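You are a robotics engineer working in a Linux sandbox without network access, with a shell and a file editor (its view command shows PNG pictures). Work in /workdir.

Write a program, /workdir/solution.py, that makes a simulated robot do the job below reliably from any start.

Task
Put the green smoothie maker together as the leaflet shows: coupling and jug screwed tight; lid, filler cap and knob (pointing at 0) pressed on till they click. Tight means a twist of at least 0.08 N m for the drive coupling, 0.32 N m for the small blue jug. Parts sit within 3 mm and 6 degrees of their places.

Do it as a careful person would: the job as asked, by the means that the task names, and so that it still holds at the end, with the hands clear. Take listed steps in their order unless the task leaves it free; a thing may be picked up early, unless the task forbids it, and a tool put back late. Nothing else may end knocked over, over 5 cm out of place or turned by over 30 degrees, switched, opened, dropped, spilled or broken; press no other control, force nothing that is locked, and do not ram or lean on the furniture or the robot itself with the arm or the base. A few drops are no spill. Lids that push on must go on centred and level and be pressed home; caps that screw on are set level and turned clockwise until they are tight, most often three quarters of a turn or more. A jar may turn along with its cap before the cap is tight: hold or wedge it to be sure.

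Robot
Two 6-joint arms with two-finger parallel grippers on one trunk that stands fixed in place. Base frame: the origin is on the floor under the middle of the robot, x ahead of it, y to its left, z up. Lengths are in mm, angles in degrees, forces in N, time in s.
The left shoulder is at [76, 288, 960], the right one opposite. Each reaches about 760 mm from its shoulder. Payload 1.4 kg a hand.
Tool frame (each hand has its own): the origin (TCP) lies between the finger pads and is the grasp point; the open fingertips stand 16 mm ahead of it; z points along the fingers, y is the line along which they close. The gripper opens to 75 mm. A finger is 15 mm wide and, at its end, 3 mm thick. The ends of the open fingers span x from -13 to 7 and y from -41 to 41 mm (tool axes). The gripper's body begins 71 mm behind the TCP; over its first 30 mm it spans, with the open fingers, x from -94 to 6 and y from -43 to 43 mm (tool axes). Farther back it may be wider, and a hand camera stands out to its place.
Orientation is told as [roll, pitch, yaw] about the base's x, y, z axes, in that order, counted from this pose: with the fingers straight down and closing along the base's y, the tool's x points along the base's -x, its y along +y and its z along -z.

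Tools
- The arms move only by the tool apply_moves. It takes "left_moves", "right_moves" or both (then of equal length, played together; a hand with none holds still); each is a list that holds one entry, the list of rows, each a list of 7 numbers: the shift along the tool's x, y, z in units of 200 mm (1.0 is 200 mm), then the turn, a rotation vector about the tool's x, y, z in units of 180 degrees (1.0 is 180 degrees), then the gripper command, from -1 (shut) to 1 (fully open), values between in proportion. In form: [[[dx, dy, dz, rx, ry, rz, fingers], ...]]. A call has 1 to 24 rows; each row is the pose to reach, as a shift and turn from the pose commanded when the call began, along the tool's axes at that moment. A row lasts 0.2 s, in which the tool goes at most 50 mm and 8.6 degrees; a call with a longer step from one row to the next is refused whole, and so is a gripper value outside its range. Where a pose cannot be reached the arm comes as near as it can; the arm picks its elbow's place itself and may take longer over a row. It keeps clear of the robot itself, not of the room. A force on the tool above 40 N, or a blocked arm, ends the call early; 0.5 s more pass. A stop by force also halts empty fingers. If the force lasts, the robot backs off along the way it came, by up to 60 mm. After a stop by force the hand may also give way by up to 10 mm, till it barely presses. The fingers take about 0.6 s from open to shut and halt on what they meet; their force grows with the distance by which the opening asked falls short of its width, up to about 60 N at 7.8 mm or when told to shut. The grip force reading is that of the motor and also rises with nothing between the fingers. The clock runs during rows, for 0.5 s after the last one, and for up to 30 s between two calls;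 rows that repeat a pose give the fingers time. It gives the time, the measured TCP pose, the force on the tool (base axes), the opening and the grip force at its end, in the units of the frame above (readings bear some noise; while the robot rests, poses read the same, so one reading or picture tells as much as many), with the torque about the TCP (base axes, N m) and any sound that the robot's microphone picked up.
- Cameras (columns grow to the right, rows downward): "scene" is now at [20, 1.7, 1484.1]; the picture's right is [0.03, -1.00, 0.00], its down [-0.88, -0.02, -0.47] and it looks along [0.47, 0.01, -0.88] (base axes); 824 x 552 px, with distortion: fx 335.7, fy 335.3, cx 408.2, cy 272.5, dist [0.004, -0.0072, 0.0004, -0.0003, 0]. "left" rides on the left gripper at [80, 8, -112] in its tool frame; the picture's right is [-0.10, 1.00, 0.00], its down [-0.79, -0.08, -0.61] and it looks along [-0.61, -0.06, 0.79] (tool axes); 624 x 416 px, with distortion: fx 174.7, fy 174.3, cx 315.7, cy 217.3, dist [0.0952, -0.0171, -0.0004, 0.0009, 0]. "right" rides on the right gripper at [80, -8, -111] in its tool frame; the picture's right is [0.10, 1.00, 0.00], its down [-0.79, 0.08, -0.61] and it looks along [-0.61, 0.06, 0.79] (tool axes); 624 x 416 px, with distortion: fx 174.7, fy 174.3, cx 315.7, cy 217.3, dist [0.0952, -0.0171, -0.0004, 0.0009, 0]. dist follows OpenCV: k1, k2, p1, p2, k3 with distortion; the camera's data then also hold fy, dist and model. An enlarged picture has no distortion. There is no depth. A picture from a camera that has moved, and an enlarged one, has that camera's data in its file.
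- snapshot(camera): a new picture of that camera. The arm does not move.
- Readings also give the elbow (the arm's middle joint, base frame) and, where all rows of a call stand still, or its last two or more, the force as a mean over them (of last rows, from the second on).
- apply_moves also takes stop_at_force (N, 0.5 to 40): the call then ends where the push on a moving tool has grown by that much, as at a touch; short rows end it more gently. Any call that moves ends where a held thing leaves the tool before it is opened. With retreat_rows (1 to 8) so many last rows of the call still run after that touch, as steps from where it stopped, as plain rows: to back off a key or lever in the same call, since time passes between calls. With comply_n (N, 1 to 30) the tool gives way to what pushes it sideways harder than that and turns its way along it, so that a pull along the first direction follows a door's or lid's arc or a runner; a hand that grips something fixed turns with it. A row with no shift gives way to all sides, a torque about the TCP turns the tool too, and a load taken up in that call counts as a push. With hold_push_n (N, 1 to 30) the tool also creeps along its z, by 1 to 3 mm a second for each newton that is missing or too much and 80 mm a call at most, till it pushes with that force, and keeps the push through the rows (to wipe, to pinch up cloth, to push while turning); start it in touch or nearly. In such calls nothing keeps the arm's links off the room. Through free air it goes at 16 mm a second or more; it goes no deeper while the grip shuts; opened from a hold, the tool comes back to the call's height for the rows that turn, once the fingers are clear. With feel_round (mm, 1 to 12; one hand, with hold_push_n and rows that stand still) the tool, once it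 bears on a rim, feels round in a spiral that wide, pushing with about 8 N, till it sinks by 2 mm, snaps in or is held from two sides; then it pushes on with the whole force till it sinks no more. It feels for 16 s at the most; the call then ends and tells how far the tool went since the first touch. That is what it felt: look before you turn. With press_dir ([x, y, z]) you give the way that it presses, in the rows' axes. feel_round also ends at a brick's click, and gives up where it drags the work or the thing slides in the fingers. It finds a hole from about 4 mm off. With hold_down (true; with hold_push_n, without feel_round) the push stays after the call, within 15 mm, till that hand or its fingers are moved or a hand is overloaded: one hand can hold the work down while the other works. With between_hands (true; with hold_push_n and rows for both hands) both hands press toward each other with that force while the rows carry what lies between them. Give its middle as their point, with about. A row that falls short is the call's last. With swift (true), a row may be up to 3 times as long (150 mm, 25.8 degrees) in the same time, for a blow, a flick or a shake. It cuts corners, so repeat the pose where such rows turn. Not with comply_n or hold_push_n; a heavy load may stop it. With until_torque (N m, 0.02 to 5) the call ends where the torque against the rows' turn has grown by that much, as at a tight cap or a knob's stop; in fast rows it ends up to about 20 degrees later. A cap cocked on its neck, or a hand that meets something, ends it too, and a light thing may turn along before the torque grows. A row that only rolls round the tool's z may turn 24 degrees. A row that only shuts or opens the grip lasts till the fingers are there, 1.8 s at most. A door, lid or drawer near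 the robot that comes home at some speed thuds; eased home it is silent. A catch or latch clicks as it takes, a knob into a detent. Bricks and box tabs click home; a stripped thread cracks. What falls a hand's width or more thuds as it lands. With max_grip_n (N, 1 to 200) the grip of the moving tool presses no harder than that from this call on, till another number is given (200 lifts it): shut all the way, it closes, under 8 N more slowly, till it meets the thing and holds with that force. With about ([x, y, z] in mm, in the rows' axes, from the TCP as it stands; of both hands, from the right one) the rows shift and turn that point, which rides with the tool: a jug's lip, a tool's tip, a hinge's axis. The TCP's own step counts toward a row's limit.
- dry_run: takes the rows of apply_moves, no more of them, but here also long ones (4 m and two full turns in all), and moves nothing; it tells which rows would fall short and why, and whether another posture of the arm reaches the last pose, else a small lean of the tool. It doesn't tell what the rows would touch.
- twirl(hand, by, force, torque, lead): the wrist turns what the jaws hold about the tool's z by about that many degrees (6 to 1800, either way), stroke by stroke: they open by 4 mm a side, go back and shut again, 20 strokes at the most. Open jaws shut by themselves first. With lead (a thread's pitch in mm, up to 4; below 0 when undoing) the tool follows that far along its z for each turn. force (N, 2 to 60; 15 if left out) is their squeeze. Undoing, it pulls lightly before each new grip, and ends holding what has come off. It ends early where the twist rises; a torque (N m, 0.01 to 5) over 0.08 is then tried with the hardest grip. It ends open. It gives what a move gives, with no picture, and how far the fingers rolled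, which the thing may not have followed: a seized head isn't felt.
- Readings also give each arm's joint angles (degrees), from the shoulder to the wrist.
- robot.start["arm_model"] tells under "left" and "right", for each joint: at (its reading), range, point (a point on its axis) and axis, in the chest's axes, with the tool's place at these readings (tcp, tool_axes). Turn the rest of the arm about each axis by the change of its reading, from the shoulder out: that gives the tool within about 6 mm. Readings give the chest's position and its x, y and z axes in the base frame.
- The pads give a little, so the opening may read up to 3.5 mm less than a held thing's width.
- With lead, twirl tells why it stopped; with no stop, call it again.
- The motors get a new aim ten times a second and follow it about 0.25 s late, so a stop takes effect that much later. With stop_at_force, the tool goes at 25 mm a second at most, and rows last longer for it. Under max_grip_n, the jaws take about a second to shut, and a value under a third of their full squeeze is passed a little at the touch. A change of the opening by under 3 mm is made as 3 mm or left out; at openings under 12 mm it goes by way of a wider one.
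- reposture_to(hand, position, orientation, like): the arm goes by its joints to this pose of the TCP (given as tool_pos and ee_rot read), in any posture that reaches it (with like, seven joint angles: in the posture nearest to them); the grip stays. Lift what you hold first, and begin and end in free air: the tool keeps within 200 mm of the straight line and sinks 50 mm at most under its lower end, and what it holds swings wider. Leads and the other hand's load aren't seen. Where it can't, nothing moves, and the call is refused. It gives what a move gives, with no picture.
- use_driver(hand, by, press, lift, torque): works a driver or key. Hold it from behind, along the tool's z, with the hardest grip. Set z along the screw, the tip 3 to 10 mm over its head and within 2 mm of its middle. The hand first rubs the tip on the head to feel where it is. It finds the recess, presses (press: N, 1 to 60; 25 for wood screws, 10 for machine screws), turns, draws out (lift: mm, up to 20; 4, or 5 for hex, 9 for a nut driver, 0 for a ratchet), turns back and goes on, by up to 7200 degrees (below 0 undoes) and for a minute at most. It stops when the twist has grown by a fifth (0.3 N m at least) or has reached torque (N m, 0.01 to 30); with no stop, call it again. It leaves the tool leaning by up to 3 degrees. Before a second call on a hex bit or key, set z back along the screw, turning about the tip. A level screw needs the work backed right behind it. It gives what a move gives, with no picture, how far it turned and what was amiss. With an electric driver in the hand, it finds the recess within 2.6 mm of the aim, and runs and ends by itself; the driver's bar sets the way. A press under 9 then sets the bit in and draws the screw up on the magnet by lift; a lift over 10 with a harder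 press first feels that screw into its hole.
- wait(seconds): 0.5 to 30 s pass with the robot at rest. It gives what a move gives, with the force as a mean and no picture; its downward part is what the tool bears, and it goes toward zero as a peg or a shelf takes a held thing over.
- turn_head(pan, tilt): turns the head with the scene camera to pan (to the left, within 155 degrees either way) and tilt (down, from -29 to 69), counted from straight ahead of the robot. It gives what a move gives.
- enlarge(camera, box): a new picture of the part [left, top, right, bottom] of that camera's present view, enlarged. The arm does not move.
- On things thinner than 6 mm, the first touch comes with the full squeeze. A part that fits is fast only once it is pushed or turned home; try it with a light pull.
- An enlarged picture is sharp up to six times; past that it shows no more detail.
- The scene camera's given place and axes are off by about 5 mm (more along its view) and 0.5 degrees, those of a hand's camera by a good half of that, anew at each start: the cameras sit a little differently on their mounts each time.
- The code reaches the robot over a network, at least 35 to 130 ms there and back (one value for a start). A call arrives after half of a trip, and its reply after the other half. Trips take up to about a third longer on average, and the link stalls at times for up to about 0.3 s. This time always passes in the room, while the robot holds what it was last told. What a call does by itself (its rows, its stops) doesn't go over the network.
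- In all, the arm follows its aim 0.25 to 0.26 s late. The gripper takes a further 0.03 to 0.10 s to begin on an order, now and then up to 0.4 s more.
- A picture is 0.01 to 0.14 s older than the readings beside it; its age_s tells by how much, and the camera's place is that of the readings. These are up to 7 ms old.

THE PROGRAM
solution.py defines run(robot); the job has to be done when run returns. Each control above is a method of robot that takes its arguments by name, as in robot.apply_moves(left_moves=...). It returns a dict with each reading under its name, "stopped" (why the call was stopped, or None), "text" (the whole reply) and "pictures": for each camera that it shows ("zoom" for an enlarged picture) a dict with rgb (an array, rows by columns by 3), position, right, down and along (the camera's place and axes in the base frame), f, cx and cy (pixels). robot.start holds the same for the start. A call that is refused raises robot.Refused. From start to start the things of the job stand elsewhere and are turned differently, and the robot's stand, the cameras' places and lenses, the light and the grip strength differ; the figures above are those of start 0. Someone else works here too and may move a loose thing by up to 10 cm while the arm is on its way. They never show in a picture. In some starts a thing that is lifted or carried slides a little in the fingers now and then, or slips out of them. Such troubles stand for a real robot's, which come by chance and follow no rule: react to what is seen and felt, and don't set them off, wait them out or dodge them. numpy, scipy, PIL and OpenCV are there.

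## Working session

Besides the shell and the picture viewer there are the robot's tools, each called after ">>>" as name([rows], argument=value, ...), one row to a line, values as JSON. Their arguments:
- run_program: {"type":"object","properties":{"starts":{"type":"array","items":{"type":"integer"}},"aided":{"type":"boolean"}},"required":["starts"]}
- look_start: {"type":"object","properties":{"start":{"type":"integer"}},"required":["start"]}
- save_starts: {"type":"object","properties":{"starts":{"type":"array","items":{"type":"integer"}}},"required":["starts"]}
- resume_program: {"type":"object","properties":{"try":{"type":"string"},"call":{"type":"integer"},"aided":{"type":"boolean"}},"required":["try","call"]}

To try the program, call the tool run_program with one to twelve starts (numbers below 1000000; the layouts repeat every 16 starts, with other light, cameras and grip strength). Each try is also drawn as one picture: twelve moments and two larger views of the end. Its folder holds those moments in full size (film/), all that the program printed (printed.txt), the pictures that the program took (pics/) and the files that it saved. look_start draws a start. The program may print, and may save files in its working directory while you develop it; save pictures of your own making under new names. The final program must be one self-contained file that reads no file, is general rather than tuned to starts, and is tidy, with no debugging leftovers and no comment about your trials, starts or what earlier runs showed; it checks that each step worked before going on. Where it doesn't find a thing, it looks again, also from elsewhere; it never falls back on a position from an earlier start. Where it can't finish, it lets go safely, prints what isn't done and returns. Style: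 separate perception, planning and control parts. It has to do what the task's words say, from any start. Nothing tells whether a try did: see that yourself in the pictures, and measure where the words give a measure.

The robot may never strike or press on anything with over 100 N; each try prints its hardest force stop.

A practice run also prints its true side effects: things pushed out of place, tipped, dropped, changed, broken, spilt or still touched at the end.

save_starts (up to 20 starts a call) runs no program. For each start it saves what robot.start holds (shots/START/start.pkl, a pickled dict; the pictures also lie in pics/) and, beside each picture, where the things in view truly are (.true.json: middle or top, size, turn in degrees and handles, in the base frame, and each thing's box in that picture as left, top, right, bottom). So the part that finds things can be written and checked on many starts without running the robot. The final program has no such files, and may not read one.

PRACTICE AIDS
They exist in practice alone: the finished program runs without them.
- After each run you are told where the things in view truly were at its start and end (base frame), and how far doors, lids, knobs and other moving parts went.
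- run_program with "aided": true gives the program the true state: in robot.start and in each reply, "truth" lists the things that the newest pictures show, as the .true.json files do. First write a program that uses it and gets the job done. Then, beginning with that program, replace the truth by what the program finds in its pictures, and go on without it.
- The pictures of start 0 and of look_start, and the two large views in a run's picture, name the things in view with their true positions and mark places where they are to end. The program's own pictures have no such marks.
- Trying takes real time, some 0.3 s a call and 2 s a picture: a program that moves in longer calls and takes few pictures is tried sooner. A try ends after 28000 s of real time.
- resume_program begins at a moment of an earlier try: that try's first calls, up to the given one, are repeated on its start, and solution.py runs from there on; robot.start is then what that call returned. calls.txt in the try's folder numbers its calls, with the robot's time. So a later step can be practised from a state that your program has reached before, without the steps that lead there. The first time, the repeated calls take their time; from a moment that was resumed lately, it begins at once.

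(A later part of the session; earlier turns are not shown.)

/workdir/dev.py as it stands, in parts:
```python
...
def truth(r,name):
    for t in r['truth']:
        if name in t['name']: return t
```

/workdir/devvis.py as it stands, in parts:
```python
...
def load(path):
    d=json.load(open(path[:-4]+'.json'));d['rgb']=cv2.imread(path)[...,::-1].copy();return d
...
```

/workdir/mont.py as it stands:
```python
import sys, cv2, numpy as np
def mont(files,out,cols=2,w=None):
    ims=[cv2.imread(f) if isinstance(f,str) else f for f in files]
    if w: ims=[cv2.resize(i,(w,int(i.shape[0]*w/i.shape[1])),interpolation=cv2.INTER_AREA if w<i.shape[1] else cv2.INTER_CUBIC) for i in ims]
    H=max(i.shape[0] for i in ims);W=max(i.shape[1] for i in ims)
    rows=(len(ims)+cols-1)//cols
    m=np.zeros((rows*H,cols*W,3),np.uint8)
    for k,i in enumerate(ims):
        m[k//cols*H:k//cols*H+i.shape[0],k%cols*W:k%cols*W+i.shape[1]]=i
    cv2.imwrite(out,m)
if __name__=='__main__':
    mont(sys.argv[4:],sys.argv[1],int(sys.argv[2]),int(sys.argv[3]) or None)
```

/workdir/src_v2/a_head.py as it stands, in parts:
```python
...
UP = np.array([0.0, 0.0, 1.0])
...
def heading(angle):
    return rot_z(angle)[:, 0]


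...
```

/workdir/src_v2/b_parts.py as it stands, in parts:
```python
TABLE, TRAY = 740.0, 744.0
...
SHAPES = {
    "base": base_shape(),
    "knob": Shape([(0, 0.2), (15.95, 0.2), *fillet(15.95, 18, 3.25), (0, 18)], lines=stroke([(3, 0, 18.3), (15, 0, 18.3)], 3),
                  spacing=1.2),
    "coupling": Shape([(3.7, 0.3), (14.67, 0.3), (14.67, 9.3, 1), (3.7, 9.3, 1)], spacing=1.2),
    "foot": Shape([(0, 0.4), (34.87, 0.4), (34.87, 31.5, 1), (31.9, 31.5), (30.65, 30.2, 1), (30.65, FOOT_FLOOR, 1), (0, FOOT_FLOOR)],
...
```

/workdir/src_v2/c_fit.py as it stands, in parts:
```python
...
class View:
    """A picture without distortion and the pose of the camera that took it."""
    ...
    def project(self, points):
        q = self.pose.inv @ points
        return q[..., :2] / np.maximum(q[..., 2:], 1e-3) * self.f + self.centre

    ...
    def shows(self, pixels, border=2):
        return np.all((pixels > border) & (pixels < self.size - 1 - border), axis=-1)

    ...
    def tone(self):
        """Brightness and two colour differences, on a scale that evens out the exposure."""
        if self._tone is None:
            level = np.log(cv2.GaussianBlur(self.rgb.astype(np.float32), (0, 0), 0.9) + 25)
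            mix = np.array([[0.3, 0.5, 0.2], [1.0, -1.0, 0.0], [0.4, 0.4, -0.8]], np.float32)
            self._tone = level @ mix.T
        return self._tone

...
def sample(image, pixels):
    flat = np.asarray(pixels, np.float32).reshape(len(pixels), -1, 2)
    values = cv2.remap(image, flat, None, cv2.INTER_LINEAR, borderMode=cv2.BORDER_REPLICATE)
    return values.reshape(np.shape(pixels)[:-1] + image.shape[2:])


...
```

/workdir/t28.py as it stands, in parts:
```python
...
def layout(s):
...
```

```bash
cd /workdir && cat src/j_job.py harness.py exp5.py t28.py dv.py
```

```text
# =============================================================================
# The job
# =============================================================================


class Job:
    """The leaflet's steps in their order; each is checked, and tried again after a fresh look if it fails."""

    ATTEMPTS = 6

    def __init__(self, robot):
        self.scene = Scene()
        self.head = Head(robot, self.scene)
        self.hands = [Hand(robot, name, self.scene) for name in ("left", "right")]
        self.users = {}
        self.fastened = set()
        self.refused = robot.Refused

    def run(self):
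        steps = {"knob": self.fit_knob, "coupling": self.screw_on, "foot": self.set_in, "ring": self.set_in,
                 "jug": self.screw_on, "lid": self.press_on, "cap": self.press_on}
        to_do, fresh = list(steps), True
        for name, step in steps.items():
            for _ in range(self.ATTEMPTS):
                try:
                    if fresh:
                        self.survey()
                    step(self.get_ready(name), name)
                    fresh = False
                    break
                except (Trouble, self.refused) as trouble:
                    print(f"{name}: {trouble}")
                    log('TROUBLE', name, trouble)  # dev
                    self.free_hands()
                    fresh = True
            else:
                break
            to_do.remove(name)
            log('DONE', name)  # dev
        self.free_hands()
        print("Not done: " + ", ".join(to_do) if to_do else "The smoothie maker is put together.")

    def free_hands(self):
        for hand in self.hands:
            for action in (hand.put_back, hand.release, hand.park, hand.park):
                try:
                    action()
                except (Trouble, self.refused) as trouble:
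                    print(f"{hand.arm.name} hand: {trouble}")

    def survey(self):
        for hand in self.hands:
            hand.park()
        self.head.survey()

    def get_ready(self, name):
        """The hand for a part, calibrated, with the other hand parked and the base within reach."""
        if name not in self.scene.mounted:
            if name not in self.scene.things:
                self.search(name)
            self.users[name] = min(self.hands, key=lambda hand: np.linalg.norm(hand.arm.linkage.root - self.scene.things[name].p))
        hand = self.users[name]
        for other in self.hands:
            if other is not hand:
                other.park()
        if not hand.calibrated:
            hand.calibrate()
        target = None if "jug" in self.scene.mounted else handier_place(self.scene, self.head.is_free)
        if target is not None:
            hand.pull(target)
            hand.calibrate(Hand.VANTAGES[2:4])
        return hand

    # ---- the steps ----

    def bring(self, hand, name, cost=np.zeros_like):
        """Takes a part to its seat unless it is there already."""
        if name not in self.scene.mounted:
            turn, period = hand.take(name, cost), SEATS[name].period
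            hand.set_in(turn - wrap(turn, period) if period and abs(wrap(turn, period)) < 3 else turn)

    def check(self, hand, name, lowest=-2.5, highest=2.5, tilt=4.0):
        """Lets go of a part and makes sure that it is on its seat; if not, it counts as loose again."""
        if hand.part:
            hand.let_go()
        else:
            hand.approach(name, hand.planner.stroke(name, self.scene, 0))
        found = hand.examine(name)
        if np.linalg.norm(found.p[:2]) > 4 or not lowest < found.p[2] < highest or found.tilt > tilt:
            if name not in self.fastened:
                self.scene.mounted.remove(name)
            raise Trouble(f"the {name} does not sit right")
        return found

    def set_in(self, hand, name):
        period = SEATS[name].period
        self.bring(hand, name, (lambda turns: 10.0 * (np.abs(wrap(turns, period)) > 2.6)) if period else np.zeros_like)
        self.check(hand, name)

    def fit_knob(self, hand, name):
        self.bring(hand, name, lambda turns: 0.6 * (np.abs(turns) > 2.6) + 0.5 * (np.abs(turns) > 100))
        for _ in range(8):
            if name in self.fastened:
                break
            if not hand.part:
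                hand.seize(name, -self.check(hand, name, highest=8).yaw)
            askew = hand.gauge(SEATS[name].pose, True)[3]
            if abs(askew) < 1.5:
                self.snap_in(hand, name)
            elif abs(askew + hand.twist(-askew)) > 1:
                hand.let_go()
        if abs(self.check(hand, name).yaw) > 6 or name not in self.fastened:
            raise Trouble("the knob does not point at 0")

    def snap_in(self, hand, name):
        if not hand.press():
            raise Trouble(f"the {name} does not click")
        self.fastened.add(name)

    def press_on(self, hand, name):
        self.bring(hand, name)
        if name not in self.fastened:
            if not hand.part:
                hand.seize(name, 0)
            self.snap_in(hand, name)
        self.check(hand, name)

    def screw_on(self, hand, name):
        self.bring(hand, name)
        for _ in range(16):
            if name in self.fastened:
                break
            if not hand.part:
                hand.seize(name, -120)
            if hand.screw():
                self.fastened.add(name)
            self.check(hand, name, -5, 8)
        if name not in self.fastened:
            raise Trouble(f"the {name} does not get tight")


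def run(robot):
    Job(robot).run()


# ---- development harness ----
import pickle, time, os, sys, traceback
np.set_printoptions(precision=1, suppress=True, linewidth=200)
KEY = dict(knob='knob', coupling='coupling', ring='ring', foot='foot', base='base', cap='cap', lid='lid', jug='blue')
def true_pose(tr, n):
    t = [t for t in tr if KEY[n] in t['name']]
    if not t: return None
    t = t[0]; p = np.array(t['centre']); p[2] = t['foot_top_z'][0]
    if n == 'base': return upright(p, t['yaw'] - 90) @ Pose([-35.5, 0, 0])
    if n == 'jug': return upright(p, t['yaw'] + 180) @ Pose([-21.5, 0, 0])
    if n == 'knob': return upright(p, t['yaw'] + 180)
    return upright(p, t['yaw'])
LOG = [None]
def log(*a):
    if LOG[0] is None: LOG[0] = open('log.txt', 'w')
    print(*a, file=LOG[0], flush=True)
def fp(P):
    return 'None' if P is None else '%s yaw %.1f tilt %.1f' % (P.p, P.yaw, P.tilt)
SKIP = ('time', 'left_', 'right_', 'chest', 'head', 'left j', 'right j', 'truth', 'stops so far')
class Logged:
    def __init__(s, robot, n=0):
        s.r = robot; s.start = robot.start; s.Refused = robot.Refused; s.n = n; s.truth = {}; s.note(robot.start); s.t = robot.start['time']
    def note(s, r):
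        for t in r.get('truth') or []:
            s.truth[t['name']] = t
    def true(s, n): return true_pose(list(s.truth.values()), n)
    def tinfo(s, n):
        t = [t for t in s.truth.values() if KEY[n] in t['name']]
        return '%s %s tilt %s' % (n, fp(s.true(n))[:-9], t[0]['tilt']) if t else n + ' ?'
    def __getattr__(s, name):
        f = getattr(s.r, name)
        def call(**kw):
            s.n += 1
            r = f(**kw); s.note(r); s.t = r.get('time', s.t)
            if name in ('enlarge', 'snapshot', 'dry_run'): return r
            hands = [h for h in ('left', 'right') if h + '_moves' in kw or kw.get('hand') == h]
            o = {k: (np.round(v, 2).tolist() if isinstance(v, list) else v) for k, v in kw.items() if not k.endswith('_moves')}
            extra = [l for l in r['text'].split('\n') if l.strip() and not l.startswith(SKIP)]
            log('  #%d t%.1f %s %s' % (s.n, s.t, name[:5], o or ''), *['%s rows %d p%s F%s T%s w%.1f/%.0f' % (h[0], len(kw.get(h + '_moves', [[]])[0]), np.array(r[h + '_tool_pos']), np.array(r[h + '_wrist_force']), r[h + '_torque'], r[h + '_grip_width'], r[h + '_gripper_force']) for h in hands], ' | '.join(extra)[:260])
            return r
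        return call
NPIC = [0]
def show(view, items, tag, others=(), flip=True):
    im = ((view.rgb[..., ::-1] / 255.) ** .7 * 255).astype(np.uint8).copy()
    for sh, pose in items:
        p, t = visible_edges(view, sh, pose, others)
        for u in view.project(pose @ p):
            if abs(u).max() < 5000: cv2.circle(im, tuple(np.round(u * 16).astype(int)), 12, (255, 0, 255), -1, cv2.LINE_AA, 4)
    if flip: im = cv2.rotate(im, cv2.ROTATE_180)
    NPIC[0] += 1; cv2.putText(im, '%d %s' % (NPIC[0], tag), (4, 16), 0, .55, (0, 255, 255), 1)
    os.makedirs('dbg', exist_ok=True)
    nm = lambda sh: next((k for k in SHAPES if SHAPES[k] is sh), getattr(sh, 'half', 0) * 2)
    pickle.dump(dict(f=view.f, c=view.centre, png=cv2.imencode('.png', view.rgb)[1], cam=(view.pose.p, view.pose.R), items=[(nm(a), b.p, b.R) for a, b in items], others=[(nm(a), b.p, b.R) for a, b in others]), open('dbg/%03d_%s.pkl' % (NPIC[0], tag.split()[0]), 'wb'))
    cv2.imwrite('dbg/%03d_%s.jpg' % (NPIC[0], tag.split()[0]), im)

def report(H, seat, tag):
    name = H.part; P = H.part_pose; p = Pose(P.p - seat.p, P.R @ seat.R.T); sp = SEATS[name]; rb = H.arm.robot
    t, h = rb.true(name), rb.true(sp.host)
    log(tag, name, 'est', fp(p), '| true', None if t is None or h is None else t.p - (h @ sp.pose).p, rb.tinfo(name)[-18:])

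class Head:
    def __init__(s, rb, S): s.rb, s.S = rb, S
    def survey(s):
        rb, S = s.rb, s.S; rb.turn_head(pan=0, tilt=57); rb.snapshot(camera='scene')
        for n in KEY:
            if (n == 'base' or n not in S.mounted) and rb.true(n): S.update(n, rb.true(n).shifted(np.random.randn(3) * [3, 3, 0]))
        s.y = S.things['base'].p[1]
    def is_free(s, p): return (p[:, 0] > 352) & (abs(p[:, 1] - s.y) < 78)

def run(robot):
    Job(Logged(robot)).run()
from dv import *
import json,glob,time
log=lambda *a:None
def layout(s):
    tr={}
    for f in glob.glob(f'shots/{s}/pics/*.true.json'):
        for t in json.load(open(f))['things']: tr[t['name']]=t
    tr=list(tr.values()); S=Scene()
    for n in SHAPES:
        P=true_pose(tr,n)
        if P is not None: S.things[n]=P
    return S,tr
if __name__=='__main__':
  np.set_printoptions(precision=2,suppress=True,linewidth=200)
  S,tr=layout(15); print({k:v.p for k,v in S.things.items()})
  for n in ('knob','coupling','foot','ring'): S.things[n]=S.seat(n); S.mounted.append(n)
  P=Planner(Calibration(-1,Pose()))
  a=P.table('jug',S.things['jug'],S.around()); b=P.table('jug',S.seat('jug'),S.around('jug'),rise=25)
  for k in a:
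    if k[0]>=40: print(k,'%.2f %.2f'%(a[k].max(),b[k].max()), YAWS[a[k]>0][[0,-1]] if (a[k]>0).any() else '', YAWS[b[k]>0][[0,-1]] if (b[k]>0).any() else '')
  for lean in (50,60,70,80):
    for side in (-1,1):
      for yaw in (-10,10,30):
        p=GRIPS['jug'].pose(S.things['jug'],yaw,lean,side); print(lean,side,yaw,P.linkage.inverse(p).round(0), '%.0f'%clearance(placed(hand_spheres(24,-1,9),[p]),S.around())[0])
import os
for f in ('a_head','f_kin','b_models','b_parts','c_fit','d_calib','e_survey','g_plan','h_control'):
    if os.path.exists(f'/workdir/src/{f}.py'): exec(open(f'/workdir/src/{f}.py').read())
_s=open('/workdir/devvis.py').read().split('\n',1)[1]
exec(_s)
```

```bash
cd /workdir && cat devvis.py | head -60; ls runs/006_start16 runs/006_start16/pics | head -60; cat exp_left.py | head -50; nproc
```

```text
for f in ('a_head','b_models','c_fit'): exec(open(f'/workdir/src/{f}.py').read())
exec(open('/workdir/shapes0.py').read())
import json,pickle,glob,time
from mont import mont
np.set_printoptions(precision=2,suppress=True,linewidth=160)
def load(path):
    d=json.load(open(path[:-4]+'.json'));d['rgb']=cv2.imread(path)[...,::-1].copy();return d
def draw(view,items,flip=False,gamma=0.7,others=(),crop=None):
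    im=((view.rgb[...,::-1]/255.)**gamma*255).astype(np.uint8).copy();allp=[]
    for sh,pose in items:
        p,t=visible_edges(view,sh,pose,others)
        for u in view.project(pose@p):
            if abs(u).max()<5000: cv2.circle(im,tuple(np.round(u*16).astype(int)),14,(255,0,255),-1,cv2.LINE_AA,4);allp.append(u)
    if crop and allp:
        lo=np.maximum(np.min(allp,0)-crop,0).astype(int);hi=(np.max(allp,0)+crop).astype(int);c=im[lo[1]:hi[1],lo[0]:hi[0]]
        if c.size: im=c
    return cv2.rotate(im,cv2.ROTATE_180) if flip else im
KEY=dict(knob='knob',coupling='coupling',ring='ring',foot='foot',base='base',cap='cap',lid='lid',jug='blue')
def true_pose(tr,n):
    t=[t for t in tr if KEY[n] in t['name']]
    if not t: return None
    t=t[0];p=np.array(t['centre']);p[2]=t['foot_top_z'][0]
    if n=='base': return upright(p,t['yaw']-90)@Pose([-35.5,0,0])
    if n=='jug': return upright(p,t['yaw']+180)@Pose([-21.5,0,0])
    if n=='knob': return upright(p,t['yaw']+180)
    return upright(p,t['yaw'])
def score(v,sh,pose,others=()):
    p,t=visible_edges(v,sh,pose,others);px,nn=edge_pixels(v,pose,p,t);s=max(.8,.25*v.scale(pose.p))
    o,w=nearest_edges(v,px,nn,s);ins=v.shows(px,3)
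    return np.sum(w*np.exp(-.5*(o/s)**2))/max(ins.sum(),1)
def tune(fn,free,data,rounds=(1,.5,.25),**fixed):
    import inspect
    par={k:v.default for k,v in inspect.signature(fn).parameters.items()};par.update(fixed)
    def ev(par,keep=False):
        sh=fn(**par);tot=0
        for d in data:
            f=refine(d['v'],sh,d['pose'],prior=d['prior'],slack=d['slack'],start=.8);tot+=score(d['v'],sh,f.pose)*d.get('w',1)
            if keep: d['pose']=f.pose
        return tot/sum(d.get('w',1) for d in data)
    best=ev(par,True)
    for st in rounds:
        for k in free:
            for sg in (1,-1):
                ok=False
                for mult in (1,2):
                    while True:
                        q=dict(par);q[k]+=sg*st*mult;e=ev(q)
                        if e>best+.001: best=e;par=q;ok=True
                        else: break
                    if st<1: break
                if ok: break
        ev(par,True)
    print(fn.__name__,'%.3f'%best,par,flush=True);return par
def rectify(v,pose,o,ex,ey,ur,vr,s=8,grid=10,gamma=.7):
    u=np.arange(ur[0],ur[1],1/s);w=np.arange(vr[1],vr[0],-1/s)
    P=np.array(o)+u[None,:,None]*np.array(ex)+w[:,None,None]*np.array(ey)
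    px=v.project(pose@P).astype(np.float32);im=cv2.remap(v.rgb[...,::-1].copy(),px,None,cv2.INTER_CUBIC)
    im=((im/255.)**gamma*255).astype(np.uint8)
    if grid:
        ov=im.copy()
runs/006_start16:
calls.txt
film
film.png
pics
printed.txt
solution.py
truth.pkl

runs/006_start16/pics:
000_left.json
000_left.png
000_right.json
000_right.png
000_scene.json
000_scene.png
004_scene.json
004_scene.png
005_zoom.json
005_zoom.png
006_zoom.json
006_zoom.png
007_zoom.json
007_zoom.png
008_zoom.json
008_zoom.png
009_zoom.json
009_zoom.png
010_zoom.json
010_zoom.png

def run(robot):
    robot = Logged(robot)
    L, R = park(robot)
    b0 = robot.true('base'); which = WHICH[tuple(np.round(np.array([t for t in robot.truth.values() if 'base' in t['name']][0]['centre'][:2])).astype(int))]
    base = calibrate(robot, L, b0)
    base = pull(robot, L, base, [495, 10, 0])
    if which == 'knob':
        knob = robot.true('knob'); local = upright(SHAFT, -90); seat = base @ local
        y, lean, turn = choose(L, knob.p + 20 * UP, seat.p + 20 * UP, [wrap(seat.yaw - knob.yaw)], base.yaw + 180)
        held = pick(robot, L, 'knob', knob, y, lean, 4, 55)
        base, held = hover(robot, L, 'knob', held, base, local, 12)
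        L.send([L.command] * 10, hold_push_n=20, press_dir=down(L), feel_round=4)
        log(L.reply['text'])
        log(robot.tinfo('knob'), 'est', fp(L.pose @ held))
        held_look(robot, L, 'knob', held)
        r = robot.dry_run(left_moves=[[[0, 0, 0, 0, 0, 0, 1]]]); log(r['text'])
        L.send([L.command] * 3); log('lag', L.lag)
        L.set_opening(55)
        log(robot.tinfo('knob'), 'lag', L.lag)
        L.move(L.pose.raised(50)); log('lag', L.lag)
        look_part(robot, L, 'knob', base @ local, 8, slack=(5, 5, 5, 3, 3, 5), level=False)
    if which == 'coupling':
        c = robot.true('coupling'); seat = base @ Pose(COLLAR_FLOOR * UP); az = bearing(seat.p - L.linkage.root)
        y, lean = bearing(c.p - L.linkage.root), 35
        local = upright(COLLAR_FLOOR * UP, c.yaw + az + 40 - y - base.yaw)
        held = pick(robot, L, 'coupling', c, y, lean, 2, 45, grip=25)
        base, held = hover(robot, L, 'coupling', held, base, local, 13)
        L.send([L.command] * 10, hold_push_n=6, press_dir=down(L), feel_round=3)
        log(robot.tinfo('coupling'), 'est', fp(L.pose @ held))
        held_look(robot, L, 'coupling', held)
        L.move(L.pose.raised(1)); log('lag', L.lag)
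        axis = base.p.copy()
        for k in range(9):
            s = L.pose
            for a in (40, 80):
                L.move(*[s.turned(-UP * b, axis).raised(-1 - b / 360) for b in range(a - 35, a + 1, 5)], until_torque=0.25)
                log('turn', k, a, rot_vector(L.pose.R @ s.R.T), robot.tinfo('coupling'), 'est', fp(L.pose @ held))
            held_look(robot, L, 'coupling', held)
            L.set_opening(42)
            L.move(*[s.turned(-UP * b, axis).raised(1) for b in range(75, -1, -5)]); L.settle(s)
            L.set_opening(0)
        L.set_opening(45); L.move(L.pose.raised(50))
    if which == 'foot':
        f = robot.true('foot'); seat = base @ upright(COLLAR_FLOOR * UP, 90)
        y, lean, turn = choose(L, f.p + 30 * UP, seat.p + 30 * UP, [wrap(seat.yaw - f.yaw), wrap(seat.yaw - f.yaw + 180)])
        local = upright(COLLAR_FLOOR * UP, f.yaw + turn - base.yaw)
        held = pick(robot, L, 'foot', f, y, lean, 15, 75)
        base, held = hover(robot, L, 'foot', held, base, local, 15)
        L.send([L.command] * 10, hold_push_n=8, press_dir=down(L), feel_round=4)
2
```

```bash
cd /workdir && python3 mont.py /tmp/m.png 2 824 runs/019_start10/pics/00*_scene.png runs/019_start15/pics/00*_scene.png; ls runs/019_start10/pics | head; ls runs
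```

```text
000_left.json
000_left.png
000_right.json
000_right.png
000_scene.json
000_scene.png
005_scene.json
005_scene.png
008_zoom.json
008_zoom.png
002_start1
003_start1
004_start1
005_start6
006_start16
006_start18
006_start20
006_start25
006_start3
006_start30
006_start31
006_start45
007_start12
008_start12
009_start6
010_start1
010_start13
010_start9
011_start10
011_start12
011_start7
012_start10
012_start12
012_start7
013_start10
013_start11
013_start12
013_start14
013_start5
013_start7
014_start10
014_start15
015_start10
015_start11
015_start12
015_start13
015_start14
015_start4
015_start5
015_start6
015_start7
015_start8
016_start10
016_start12
016_start15
016_start5
016_start7
016_start8
016_start9
017_start10
017_start14
017_start15
017_start2
017_start3
017_start4
017_start5
018_start10
018_start14
018_start15
018_start3
018_start4
018_start5
019_start10
019_start15
019_start5
019_start9
020_start5
```

```bash
cd /workdir && python3 mont.py /tmp/m.png 2 824 runs/006_start{16,3,18,20,25,30}/pics/004_scene.png; cat runs/006_start16/solution.py | tail -30; cat runs/006_start16/pics/005_zoom.json; python3 -c "
import pickle;t=pickle.load(open('runs/006_start16/truth.pkl','rb'));print(type(t),len(t));print(t[0] if isinstance(t,list) else t)" | cut -c1-1500
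```

```text
import sys; sys.path.insert(0,'/workdir')
from dev import *
def run(robot):
    L=Hand(robot,'left');Rr=Hand(robot,'right')
    L.go([230,430,1000],grasp_R(0,0),show=False);Rr.go([230,-430,1000],grasp_R(0,0),show=False)
    robot.turn_head(pan=0,tilt=57)
    r=robot.snapshot(camera='scene');P=r['pictures']['scene'];tr=r['truth']
    def px(p):
        d=np.array(p)-P['position'];return np.array([d@P['right'],d@P['down']])/(d@P['along'])*P['f']+[P['cx'],P['cy']]
    def zoom(p,half):
        u=px(p);h=half*P['f']/((np.array(p)-P['position'])@P['along'])
        robot.enlarge(camera='scene',box=[int(u[0]-1.5*h),int(u[1]-h),int(u[0]+1.5*h),int(u[1]+h)])
    for x in (300,620):
        for y in (230,-260): zoom([x,y,750],200)
    zoom([t for t in tr if 'base' in t['name']][0]['centre'],110)
    zoom([t for t in tr if 'blue' in t['name']][0]['centre'],110)
    pickle.dump(tr,open('truth.pkl','wb'))
{"position": [26.1, 0.1, 1490.3], "right": [0.0016, -1.0, 0.0], "down": [-0.8377, -0.0013, -0.5461], "along": [0.5461, 0.0008, -0.8377], "f": 1059.0, "cx": 728.9, "cy": 35.4, "age_s": 0.039}<class 'list'> 10
{'name': 'green motor base', 'centre': [425.0, -21.0, 792.0], 'size': [128.0, 199.0, 104.0], 'yaw': -56.0, 'tilt': 0, 'foot_top_z': [740.0, 844.0]}[ WARN:0@0.117] global loadsave.cpp:275 findDecoder imread_('runs/006_start30/pics/004_scene.png'): can't open/read file: check file path/integrity
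Traceback (most recent call last):
  File "/workdir/mont.py", line 12, in <module>
    mont(sys.argv[4:],sys.argv[1],int(sys.argv[2]),int(sys.argv[3]) or None)
    ~~~~^^^^^^^^^^^^^^^^^^^^^^^^^^^^^^^^^^^^^^^^^^^^^^^^^^^^^^^^^^^^^^^^^^^^
  File "/workdir/mont.py", line 4, in mont
    if w: ims=[cv2.resize(i,(w,int(i.shape[0]*w/i.shape[1])),interpolation=cv2.INTER_AREA if w<i.shape[1] else cv2.INTER_CUBIC) for i in ims]
                                   ^^^^^^^
AttributeError: 'NoneType' object has no attribute 'shape'
```

View /tmp/m.png

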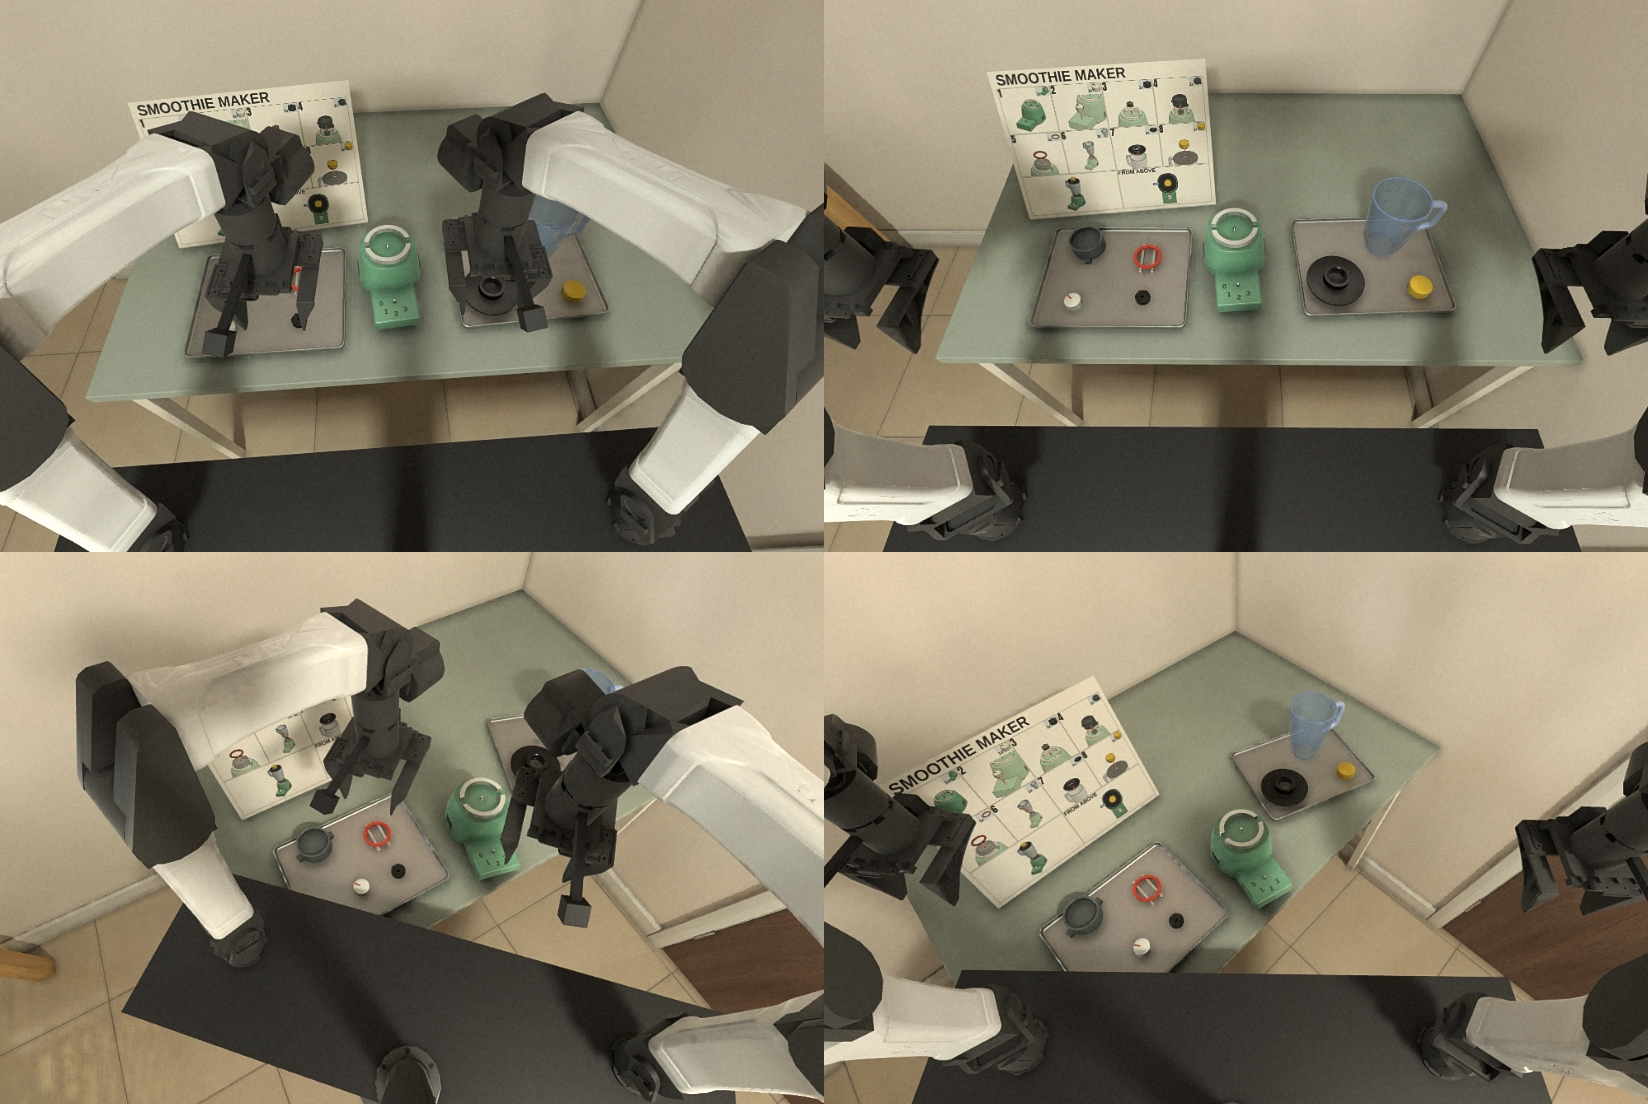

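```bash
cd /workdir && cat > t32.py <<'EOF'
from t28 import *
import re
def snaps():
    out=[]
    for d in sorted(glob.glob('runs/0*_start*')):
        s=int(d.split('start')[1])
        for f in sorted(glob.glob(d+'/pics/00[1-9]_scene.png'))[:1]:
            j=json.load(open(f[:-4]+'.json'))
            if abs(j['along'][2]+0.838)<0.02 and abs(j['along'][1])<0.03: out.append((s,f))
    return list({s:(s,f) for s,f in out}.values())
LAY={s:layout(s)[0] for s in range(16)}
SPOT={'base':(78,35),'knob':(15,10),'coupling':(9,10),'foot':(26,26),'ring':(4,0),'jug':(95,35),'lid':(15,45),'cap':(22,14)}
if __name__=='__main__':
  rows={}
  for s,f in snaps():
    v=View(load(f)); S=LAY[s%16]
    for n,(h,r) in SPOT.items():
        if n not in S.things: continue
        P=S.things[n]
        if n=='ring': pts=[26*heading(a)+h*UP for a in range(0,360,20)]
        elif n=='base': pts=[(x,y,34) for x in (70,90,120) for y in (-30,0,30)]
        else: pts=[q*r*heading(a)+h*UP for a in range(0,360,30) for q in (.3,.7,1)]
        c=np.median(sample(v.tone,v.project(P@np.array(pts))),0)
        sur=np.median(sample(v.tone,v.project(P@np.array([(SHAPES[n].radius*1.2+14)*heading(a)+h/2*UP for a in range(0,360,20)]))),0)
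        rows.setdefault(n,[]).append(np.r_[c,c-sur])
    b=S.things['base']; t=np.median(sample(v.tone,v.project(b@np.array([(x,y,0) for x in (0,40,80,120) for y in (-80,80)]))),0)
    rows.setdefault('table',[]).append(t)
    rows.setdefault('paper',[]).append(np.percentile(v.tone[...,0],[50,90,99])-t[0])
    rows.setdefault('tray',[]).append(rows['coupling'][-1][:3]-rows['coupling'][-1][3:]-t)
  print(len(snaps()),[s for s,f in snaps()])
  for n,r in rows.items(): print(n,'med',np.median(r,0),'min',np.min(r,0),'max',np.max(r,0))
EOF
python3 t32.py; python3 -c "
import cv2;print(cv2.imread('runs/006_start16/pics/005_zoom.png').shape)"; cat runs/006_start16/pics/004_scene.json
```

```text
21 [16, 18, 20, 25, 3, 31, 45, 6, 1, 13, 9, 10, 12, 7, 11, 14, 5, 15, 4, 8, 2]
base med [ 5.02 -0.24  0.09  0.03 -0.21 -0.01] min [ 4.58 -0.29  0.01 -0.24 -0.27 -0.03] max [ 5.22 -0.06  0.13  0.23 -0.06  0.03]
knob med [ 5.3   0.04  0.09  0.36 -0.    0.  ] min [ 4.43 -0.03  0.01 -0.01 -0.04 -0.02] max [5.52 0.1  0.15 0.46 0.06 0.05]
coupling med [ 4.39  0.07  0.1  -0.73  0.01 -0.  ] min [ 4.07  0.01  0.04 -0.96 -0.01 -0.02] max [ 4.69  0.1   0.13 -0.36  0.02  0.03]
foot med [ 4.56 -0.01  0.05 -0.42 -0.05 -0.05] min [ 4.12 -0.07 -0.03 -0.58 -0.08 -0.07] max [ 4.77  0.03  0.09 -0.29 -0.01  0.01]
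ring med [ 4.88  0.27  0.2  -0.22  0.21  0.09] min [ 4.67  0.11  0.1  -0.46  0.05  0.01] max [ 5.18  0.66  0.39 -0.04  0.6   0.32]
jug med [ 4.91 -0.09 -0.08 -0.05 -0.13 -0.19] min [ 4.67 -0.14 -0.16 -0.23 -0.16 -0.22] max [ 5.1  -0.05 -0.    0.06 -0.09 -0.12]
lid med [ 4.07  0.06  0.09 -0.91  0.   -0.01] min [ 3.76  0.02  0.05 -1.04 -0.02 -0.02] max [ 4.83  0.1   0.12 -0.46  0.03  0.01]
cap med [5.08 0.18 0.77 0.15 0.11 0.66] min [ 4.75  0.12  0.65 -0.03  0.1   0.58] max [5.21 0.21 0.81 0.24 0.14 0.7 ]
table med [ 4.97 -0.01  0.1 ] min [ 4.62 -0.06  0.02] max [5.14 0.02 0.13]
paper med [0.05 0.33 0.47] min [-0.06  0.22  0.38] max [0.38 0.63 0.72]
tray med [0.18 0.07 0.01] min [ 0.03  0.04 -0.03] max [0.38 0.09 0.03]
(549, 824, 3)
{"position": [26.1, 0.1, 1490.3], "right": [0.0016, -1.0, 0.0], "down": [-0.8378, -0.0013, -0.5461], "along": [0.5461, 0.0008, -0.8378], "f": 376.5, "cx": 408.2, "cy": 272.5, "fy": 376.0, "dist": [0.004, -0.0072, 0.0004, -0.0003, 0], "model": "radial", "age_s": 0.045}
```

```bash
cd /workdir && cat > src/e_survey.py <<'EOF'


# =============================================================================
# Perception: finding the things on the table
# =============================================================================

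# How each thing stands out from the worktop (brightness, red against green, yellow against blue),
# and the height and the radii at which that shows.
LOOKS = {
    "base": ((0.0, -0.22, 0.0), 60, (20, 45)),
    "knob": ((0.38, 0.0, 0.0), 14, (4, 10)),
    "coupling": ((-0.72, 0.0, 0.0), 7, (4, 10)),
    "foot": ((-0.45, -0.05, -0.05), 22, (14, 28)),
    "ring": ((-0.2, 0.45, 0.22), 11, (26,)),
    "jug": ((-0.05, -0.12, -0.19), 85, (15, 38)),
    "lid": ((-0.9, 0.0, 0.0), 15, (25, 48)),
    "cap": ((0.15, 0.11, 0.66), 20, (6, 15)),
}
WORKTOP = np.stack(np.meshgrid(np.arange(100, 900, 4.0), np.arange(-620, 620, 4.0), [TRAY], indexing="ij"), axis=-1)[:, :, 0]


def circle(radius, count=12):
    return np.array([radius * heading(a) for a in np.arange(count) * 360 / count])


def tones_round(view, points, radii):
    """The picture's tones on level circles round the points."""
    offsets = np.vstack([circle(radius) for radius in radii])
    return np.array([sample(view.tone, view.project(points + offset)) for offset in offsets])


def likeness(view, name, points):
    """How much the colours at places on the worktop and round them are those of a thing; 1 at best."""
    colour, height, radii = LOOKS[name]
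    points, weights = points + height * UP, np.array([1.0, 3.0, 2.5])
    around = tones_round(view, points, [1.25 * SHAPES[name].radius + 0.25 * height + 7])
    contrast = (tones_round(view, points, radii).mean(axis=0) - np.median(around, axis=0)) * weights
    colour = colour * weights
    along = contrast @ colour / (colour @ colour)
    across = np.linalg.norm(contrast - along[..., None] * colour, axis=-1) / np.linalg.norm(colour)
    return (np.minimum(along, 1 + 0.1 * np.tanh(along - 1)) - across) * view.shows(view.project(points))


def likely_places(view, name, allowed):
    """The places on the worktop that look most like a thing, best first."""
    score = cv2.GaussianBlur(likeness(view, name, WORKTOP).astype(np.float32), (0, 0), 1)
    span = 2 * int(SHAPES[name].radius / 4) + 1
    peaks = (score == cv2.dilate(score, np.ones((span, span)))) & (score > 0.3)
    return [point for point in WORKTOP[peaks][np.argsort(-score[peaks])] if allowed(point)]
EOF
cat > t33.py <<'EOF'
from t32 import *
for s,f in snaps():
    v=View(load(f)); S=LAY[s%16]; out=[]; t=time.time()
    for n in LOOKS:
        if n not in S.things: continue
        c=likely_places(v,n,lambda p:True); d=[np.linalg.norm((p-S.things[n].p)[:2]) for p in c]
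        k=[i for i,x in enumerate(d) if x<SHAPES[n].radius*0.8+5]
        out.append('%s %s/%d'%(n[:4],'%d(%.0f,%.2f)'%(k[0],d[k[0]],likeness(v,n,np.array(c))[k[0]]) if k else '-',len(c)))
    print(s,'%.1f'%(time.time()-t),' '.join(out))
EOF
python3 t33.py
```

```text
16 1.1 base -/2 knob -/39 coup 1(3,0.92)/44 foot 0(6,0.92)/21 ring 0(4,0.84)/1 jug 0(7,0.82)/2 lid 0(1,0.99)/8 cap 0(2,0.95)/1
18 1.1 base -/3 knob -/38 coup 0(14,1.00)/41 foot 0(15,0.97)/25 ring 0(12,0.98)/1 jug 0(19,0.82)/4 lid 0(13,0.94)/6 cap 0(17,0.99)/1
20 1.1 base -/2 knob 2(9,0.97)/40 coup 2(9,0.93)/31 foot 3(15,0.90)/19 ring 0(9,0.91)/1 jug 0(23,0.89)/2 lid 0(16,0.97)/5 cap 0(9,0.97)/1
25 1.1 base 0(51,0.89)/1 knob 5(9,0.60)/29 coup 2(8,0.89)/26 foot 2(23,0.91)/12 ring 0(6,0.96)/1 jug 0(16,0.96)/1 lid 1(8,0.86)/9 cap 0(12,0.81)/1
3 1.1 base 0(36,0.64)/2 knob 39(8,0.47)/47 coup 0(2,1.00)/53 foot 0(10,0.97)/29 ring 0(1,0.93)/1 jug 0(10,0.91)/2 lid 0(9,0.98)/7 cap 0(7,0.91)/1
31 0.9 base -/1 knob 11(10,0.86)/50 coup 0(9,0.99)/44 foot 0(16,1.00)/26 ring 0(11,0.95)/1 jug 0(18,0.87)/2 lid 0(9,0.98)/8
45 1.1 base -/1 knob 31(9,0.44)/39 coup 0(12,0.95)/30 foot 0(26,0.94)/15 ring 0(16,0.95)/1 jug 0(11,0.88)/1 lid 0(8,0.96)/10 cap 0(11,0.96)/1
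6 1.1 base -/1 knob 3(4,0.96)/45 coup 0(10,0.99)/37 foot 1(30,0.90)/26 ring 0(9,0.93)/1 jug 0(19,0.78)/1 lid 1(9,0.94)/11 cap 0(14,0.89)/2
1 1.1 base -/1 knob 3(10,0.95)/33 coup 3(12,0.87)/25 foot 1(13,0.96)/19 ring 0(13,0.89)/1 jug 0(37,0.77)/1 lid 0(6,1.00)/10 cap 0(9,0.90)/1
13 1.1 base -/1 knob -/43 coup 4(9,0.82)/36 foot 4(19,0.73)/17 ring 0(2,0.93)/1 jug 0(7,0.77)/1 lid 0(5,0.99)/9 cap 0(9,0.93)/1
9 1.1 base -/1 knob 6(8,0.59)/32 coup 0(13,0.98)/31 foot 2(12,0.89)/17 ring 0(12,0.94)/1 jug 0(24,0.92)/1 lid 0(17,0.90)/9 cap 0(13,0.84)/1
10 1.1 base 0(42,0.94)/2 knob 2(16,0.97)/41 coup 1(16,0.97)/34 foot 1(16,0.90)/28 ring 0(16,0.99)/1 jug 0(13,0.80)/3 lid 1(12,0.82)/7 cap 0(12,0.94)/2
12 1.1 base -/2 knob -/46 coup 2(6,0.91)/42 foot 2(25,0.67)/22 ring 0(11,0.94)/1 jug 0(3,0.72)/2 lid 3(8,0.67)/9 cap 0(9,0.94)/1
7 1.1 base 0(53,0.92)/1 knob 2(7,0.92)/40 coup 1(3,0.92)/29 foot 2(8,0.84)/18 ring 0(3,0.97)/1 jug 0(7,0.85)/1 lid 3(2,0.75)/7 cap 0(3,0.94)/1
11 1.1 base -/1 knob 4(17,0.92)/41 coup 1(13,0.95)/30 foot 3(28,0.86)/18 ring 0(13,0.97)/1 jug 0(7,0.83)/3 lid 3(12,0.80)/8 cap 0(16,0.99)/1
14 1.1 base -/1 knob 8(12,0.76)/43 coup 0(6,1.00)/33 foot 0(22,0.92)/19 ring 0(6,0.88)/1 jug 0(8,0.76)/1 lid 0(3,1.00)/7 cap 0(1,0.96)/1
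5 1.1 base -/1 knob 1(10,1.00)/41 coup 2(9,0.88)/28 foot 4(4,0.79)/16 ring 0(8,0.98)/1 jug 0(37,0.81)/2 lid 0(10,0.97)/12 cap 0(10,0.98)/1
15 1.0 base -/2 knob 8(4,0.95)/46 coup 1(11,0.98)/40 foot 0(2,0.98)/25 ring 0(7,0.96)/1 jug 0(28,0.86)/2 lid 0(13,0.98)/8
4 1.1 base 0(52,0.91)/1 knob 3(9,0.91)/42 coup 5(7,0.77)/26 foot 0(22,0.97)/15 ring 0(11,0.83)/1 jug 0(5,0.92)/2 lid 0(10,0.98)/6 cap 0(7,0.95)/1
8 1.2 base -/1 knob 40(6,0.41)/46 coup 1(11,0.91)/36 foot -/18 ring 0(10,0.94)/1 jug 0(11,0.81)/3 lid 0(6,0.99)/9 cap 0(3,0.97)/1
2 1.1 base 1(21,0.62)/3 knob -/41 coup 1(1,0.98)/46 foot 0(3,0.87)/26 ring 0(5,0.85)/1 jug 0(10,0.88)/2 lid 0(4,0.94)/7 cap 0(9,0.97)/1
```

```bash
cd /workdir && cat > t34.py <<'EOF'
from t32 import *
ims=[]
for s,f in snaps():
    v=View(load(f)); S=LAY[s%16]
    u=v.project(S.things['knob'].p).astype(int)
    im=np.pad(v.rgb[...,::-1],((60,60),(60,60),(0,0)))[u[1]+20:u[1]+100,u[0]+10:u[0]+110]
    im=cv2.resize(im,None,fx=2.3,fy=2.3,interpolation=cv2.INTER_CUBIC); cv2.putText(im,str(s),(3,14),0,.5,(0,255,255)); ims.append(im)
ims+= [ims[0]*0]*(-len(ims)%7)
cv2.imwrite('/tmp/m.png',np.vstack([np.hstack(ims[i:i+7]) for i in range(0,len(ims),7)]))
EOF
python3 t34.py
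```

```text
(no output)
```

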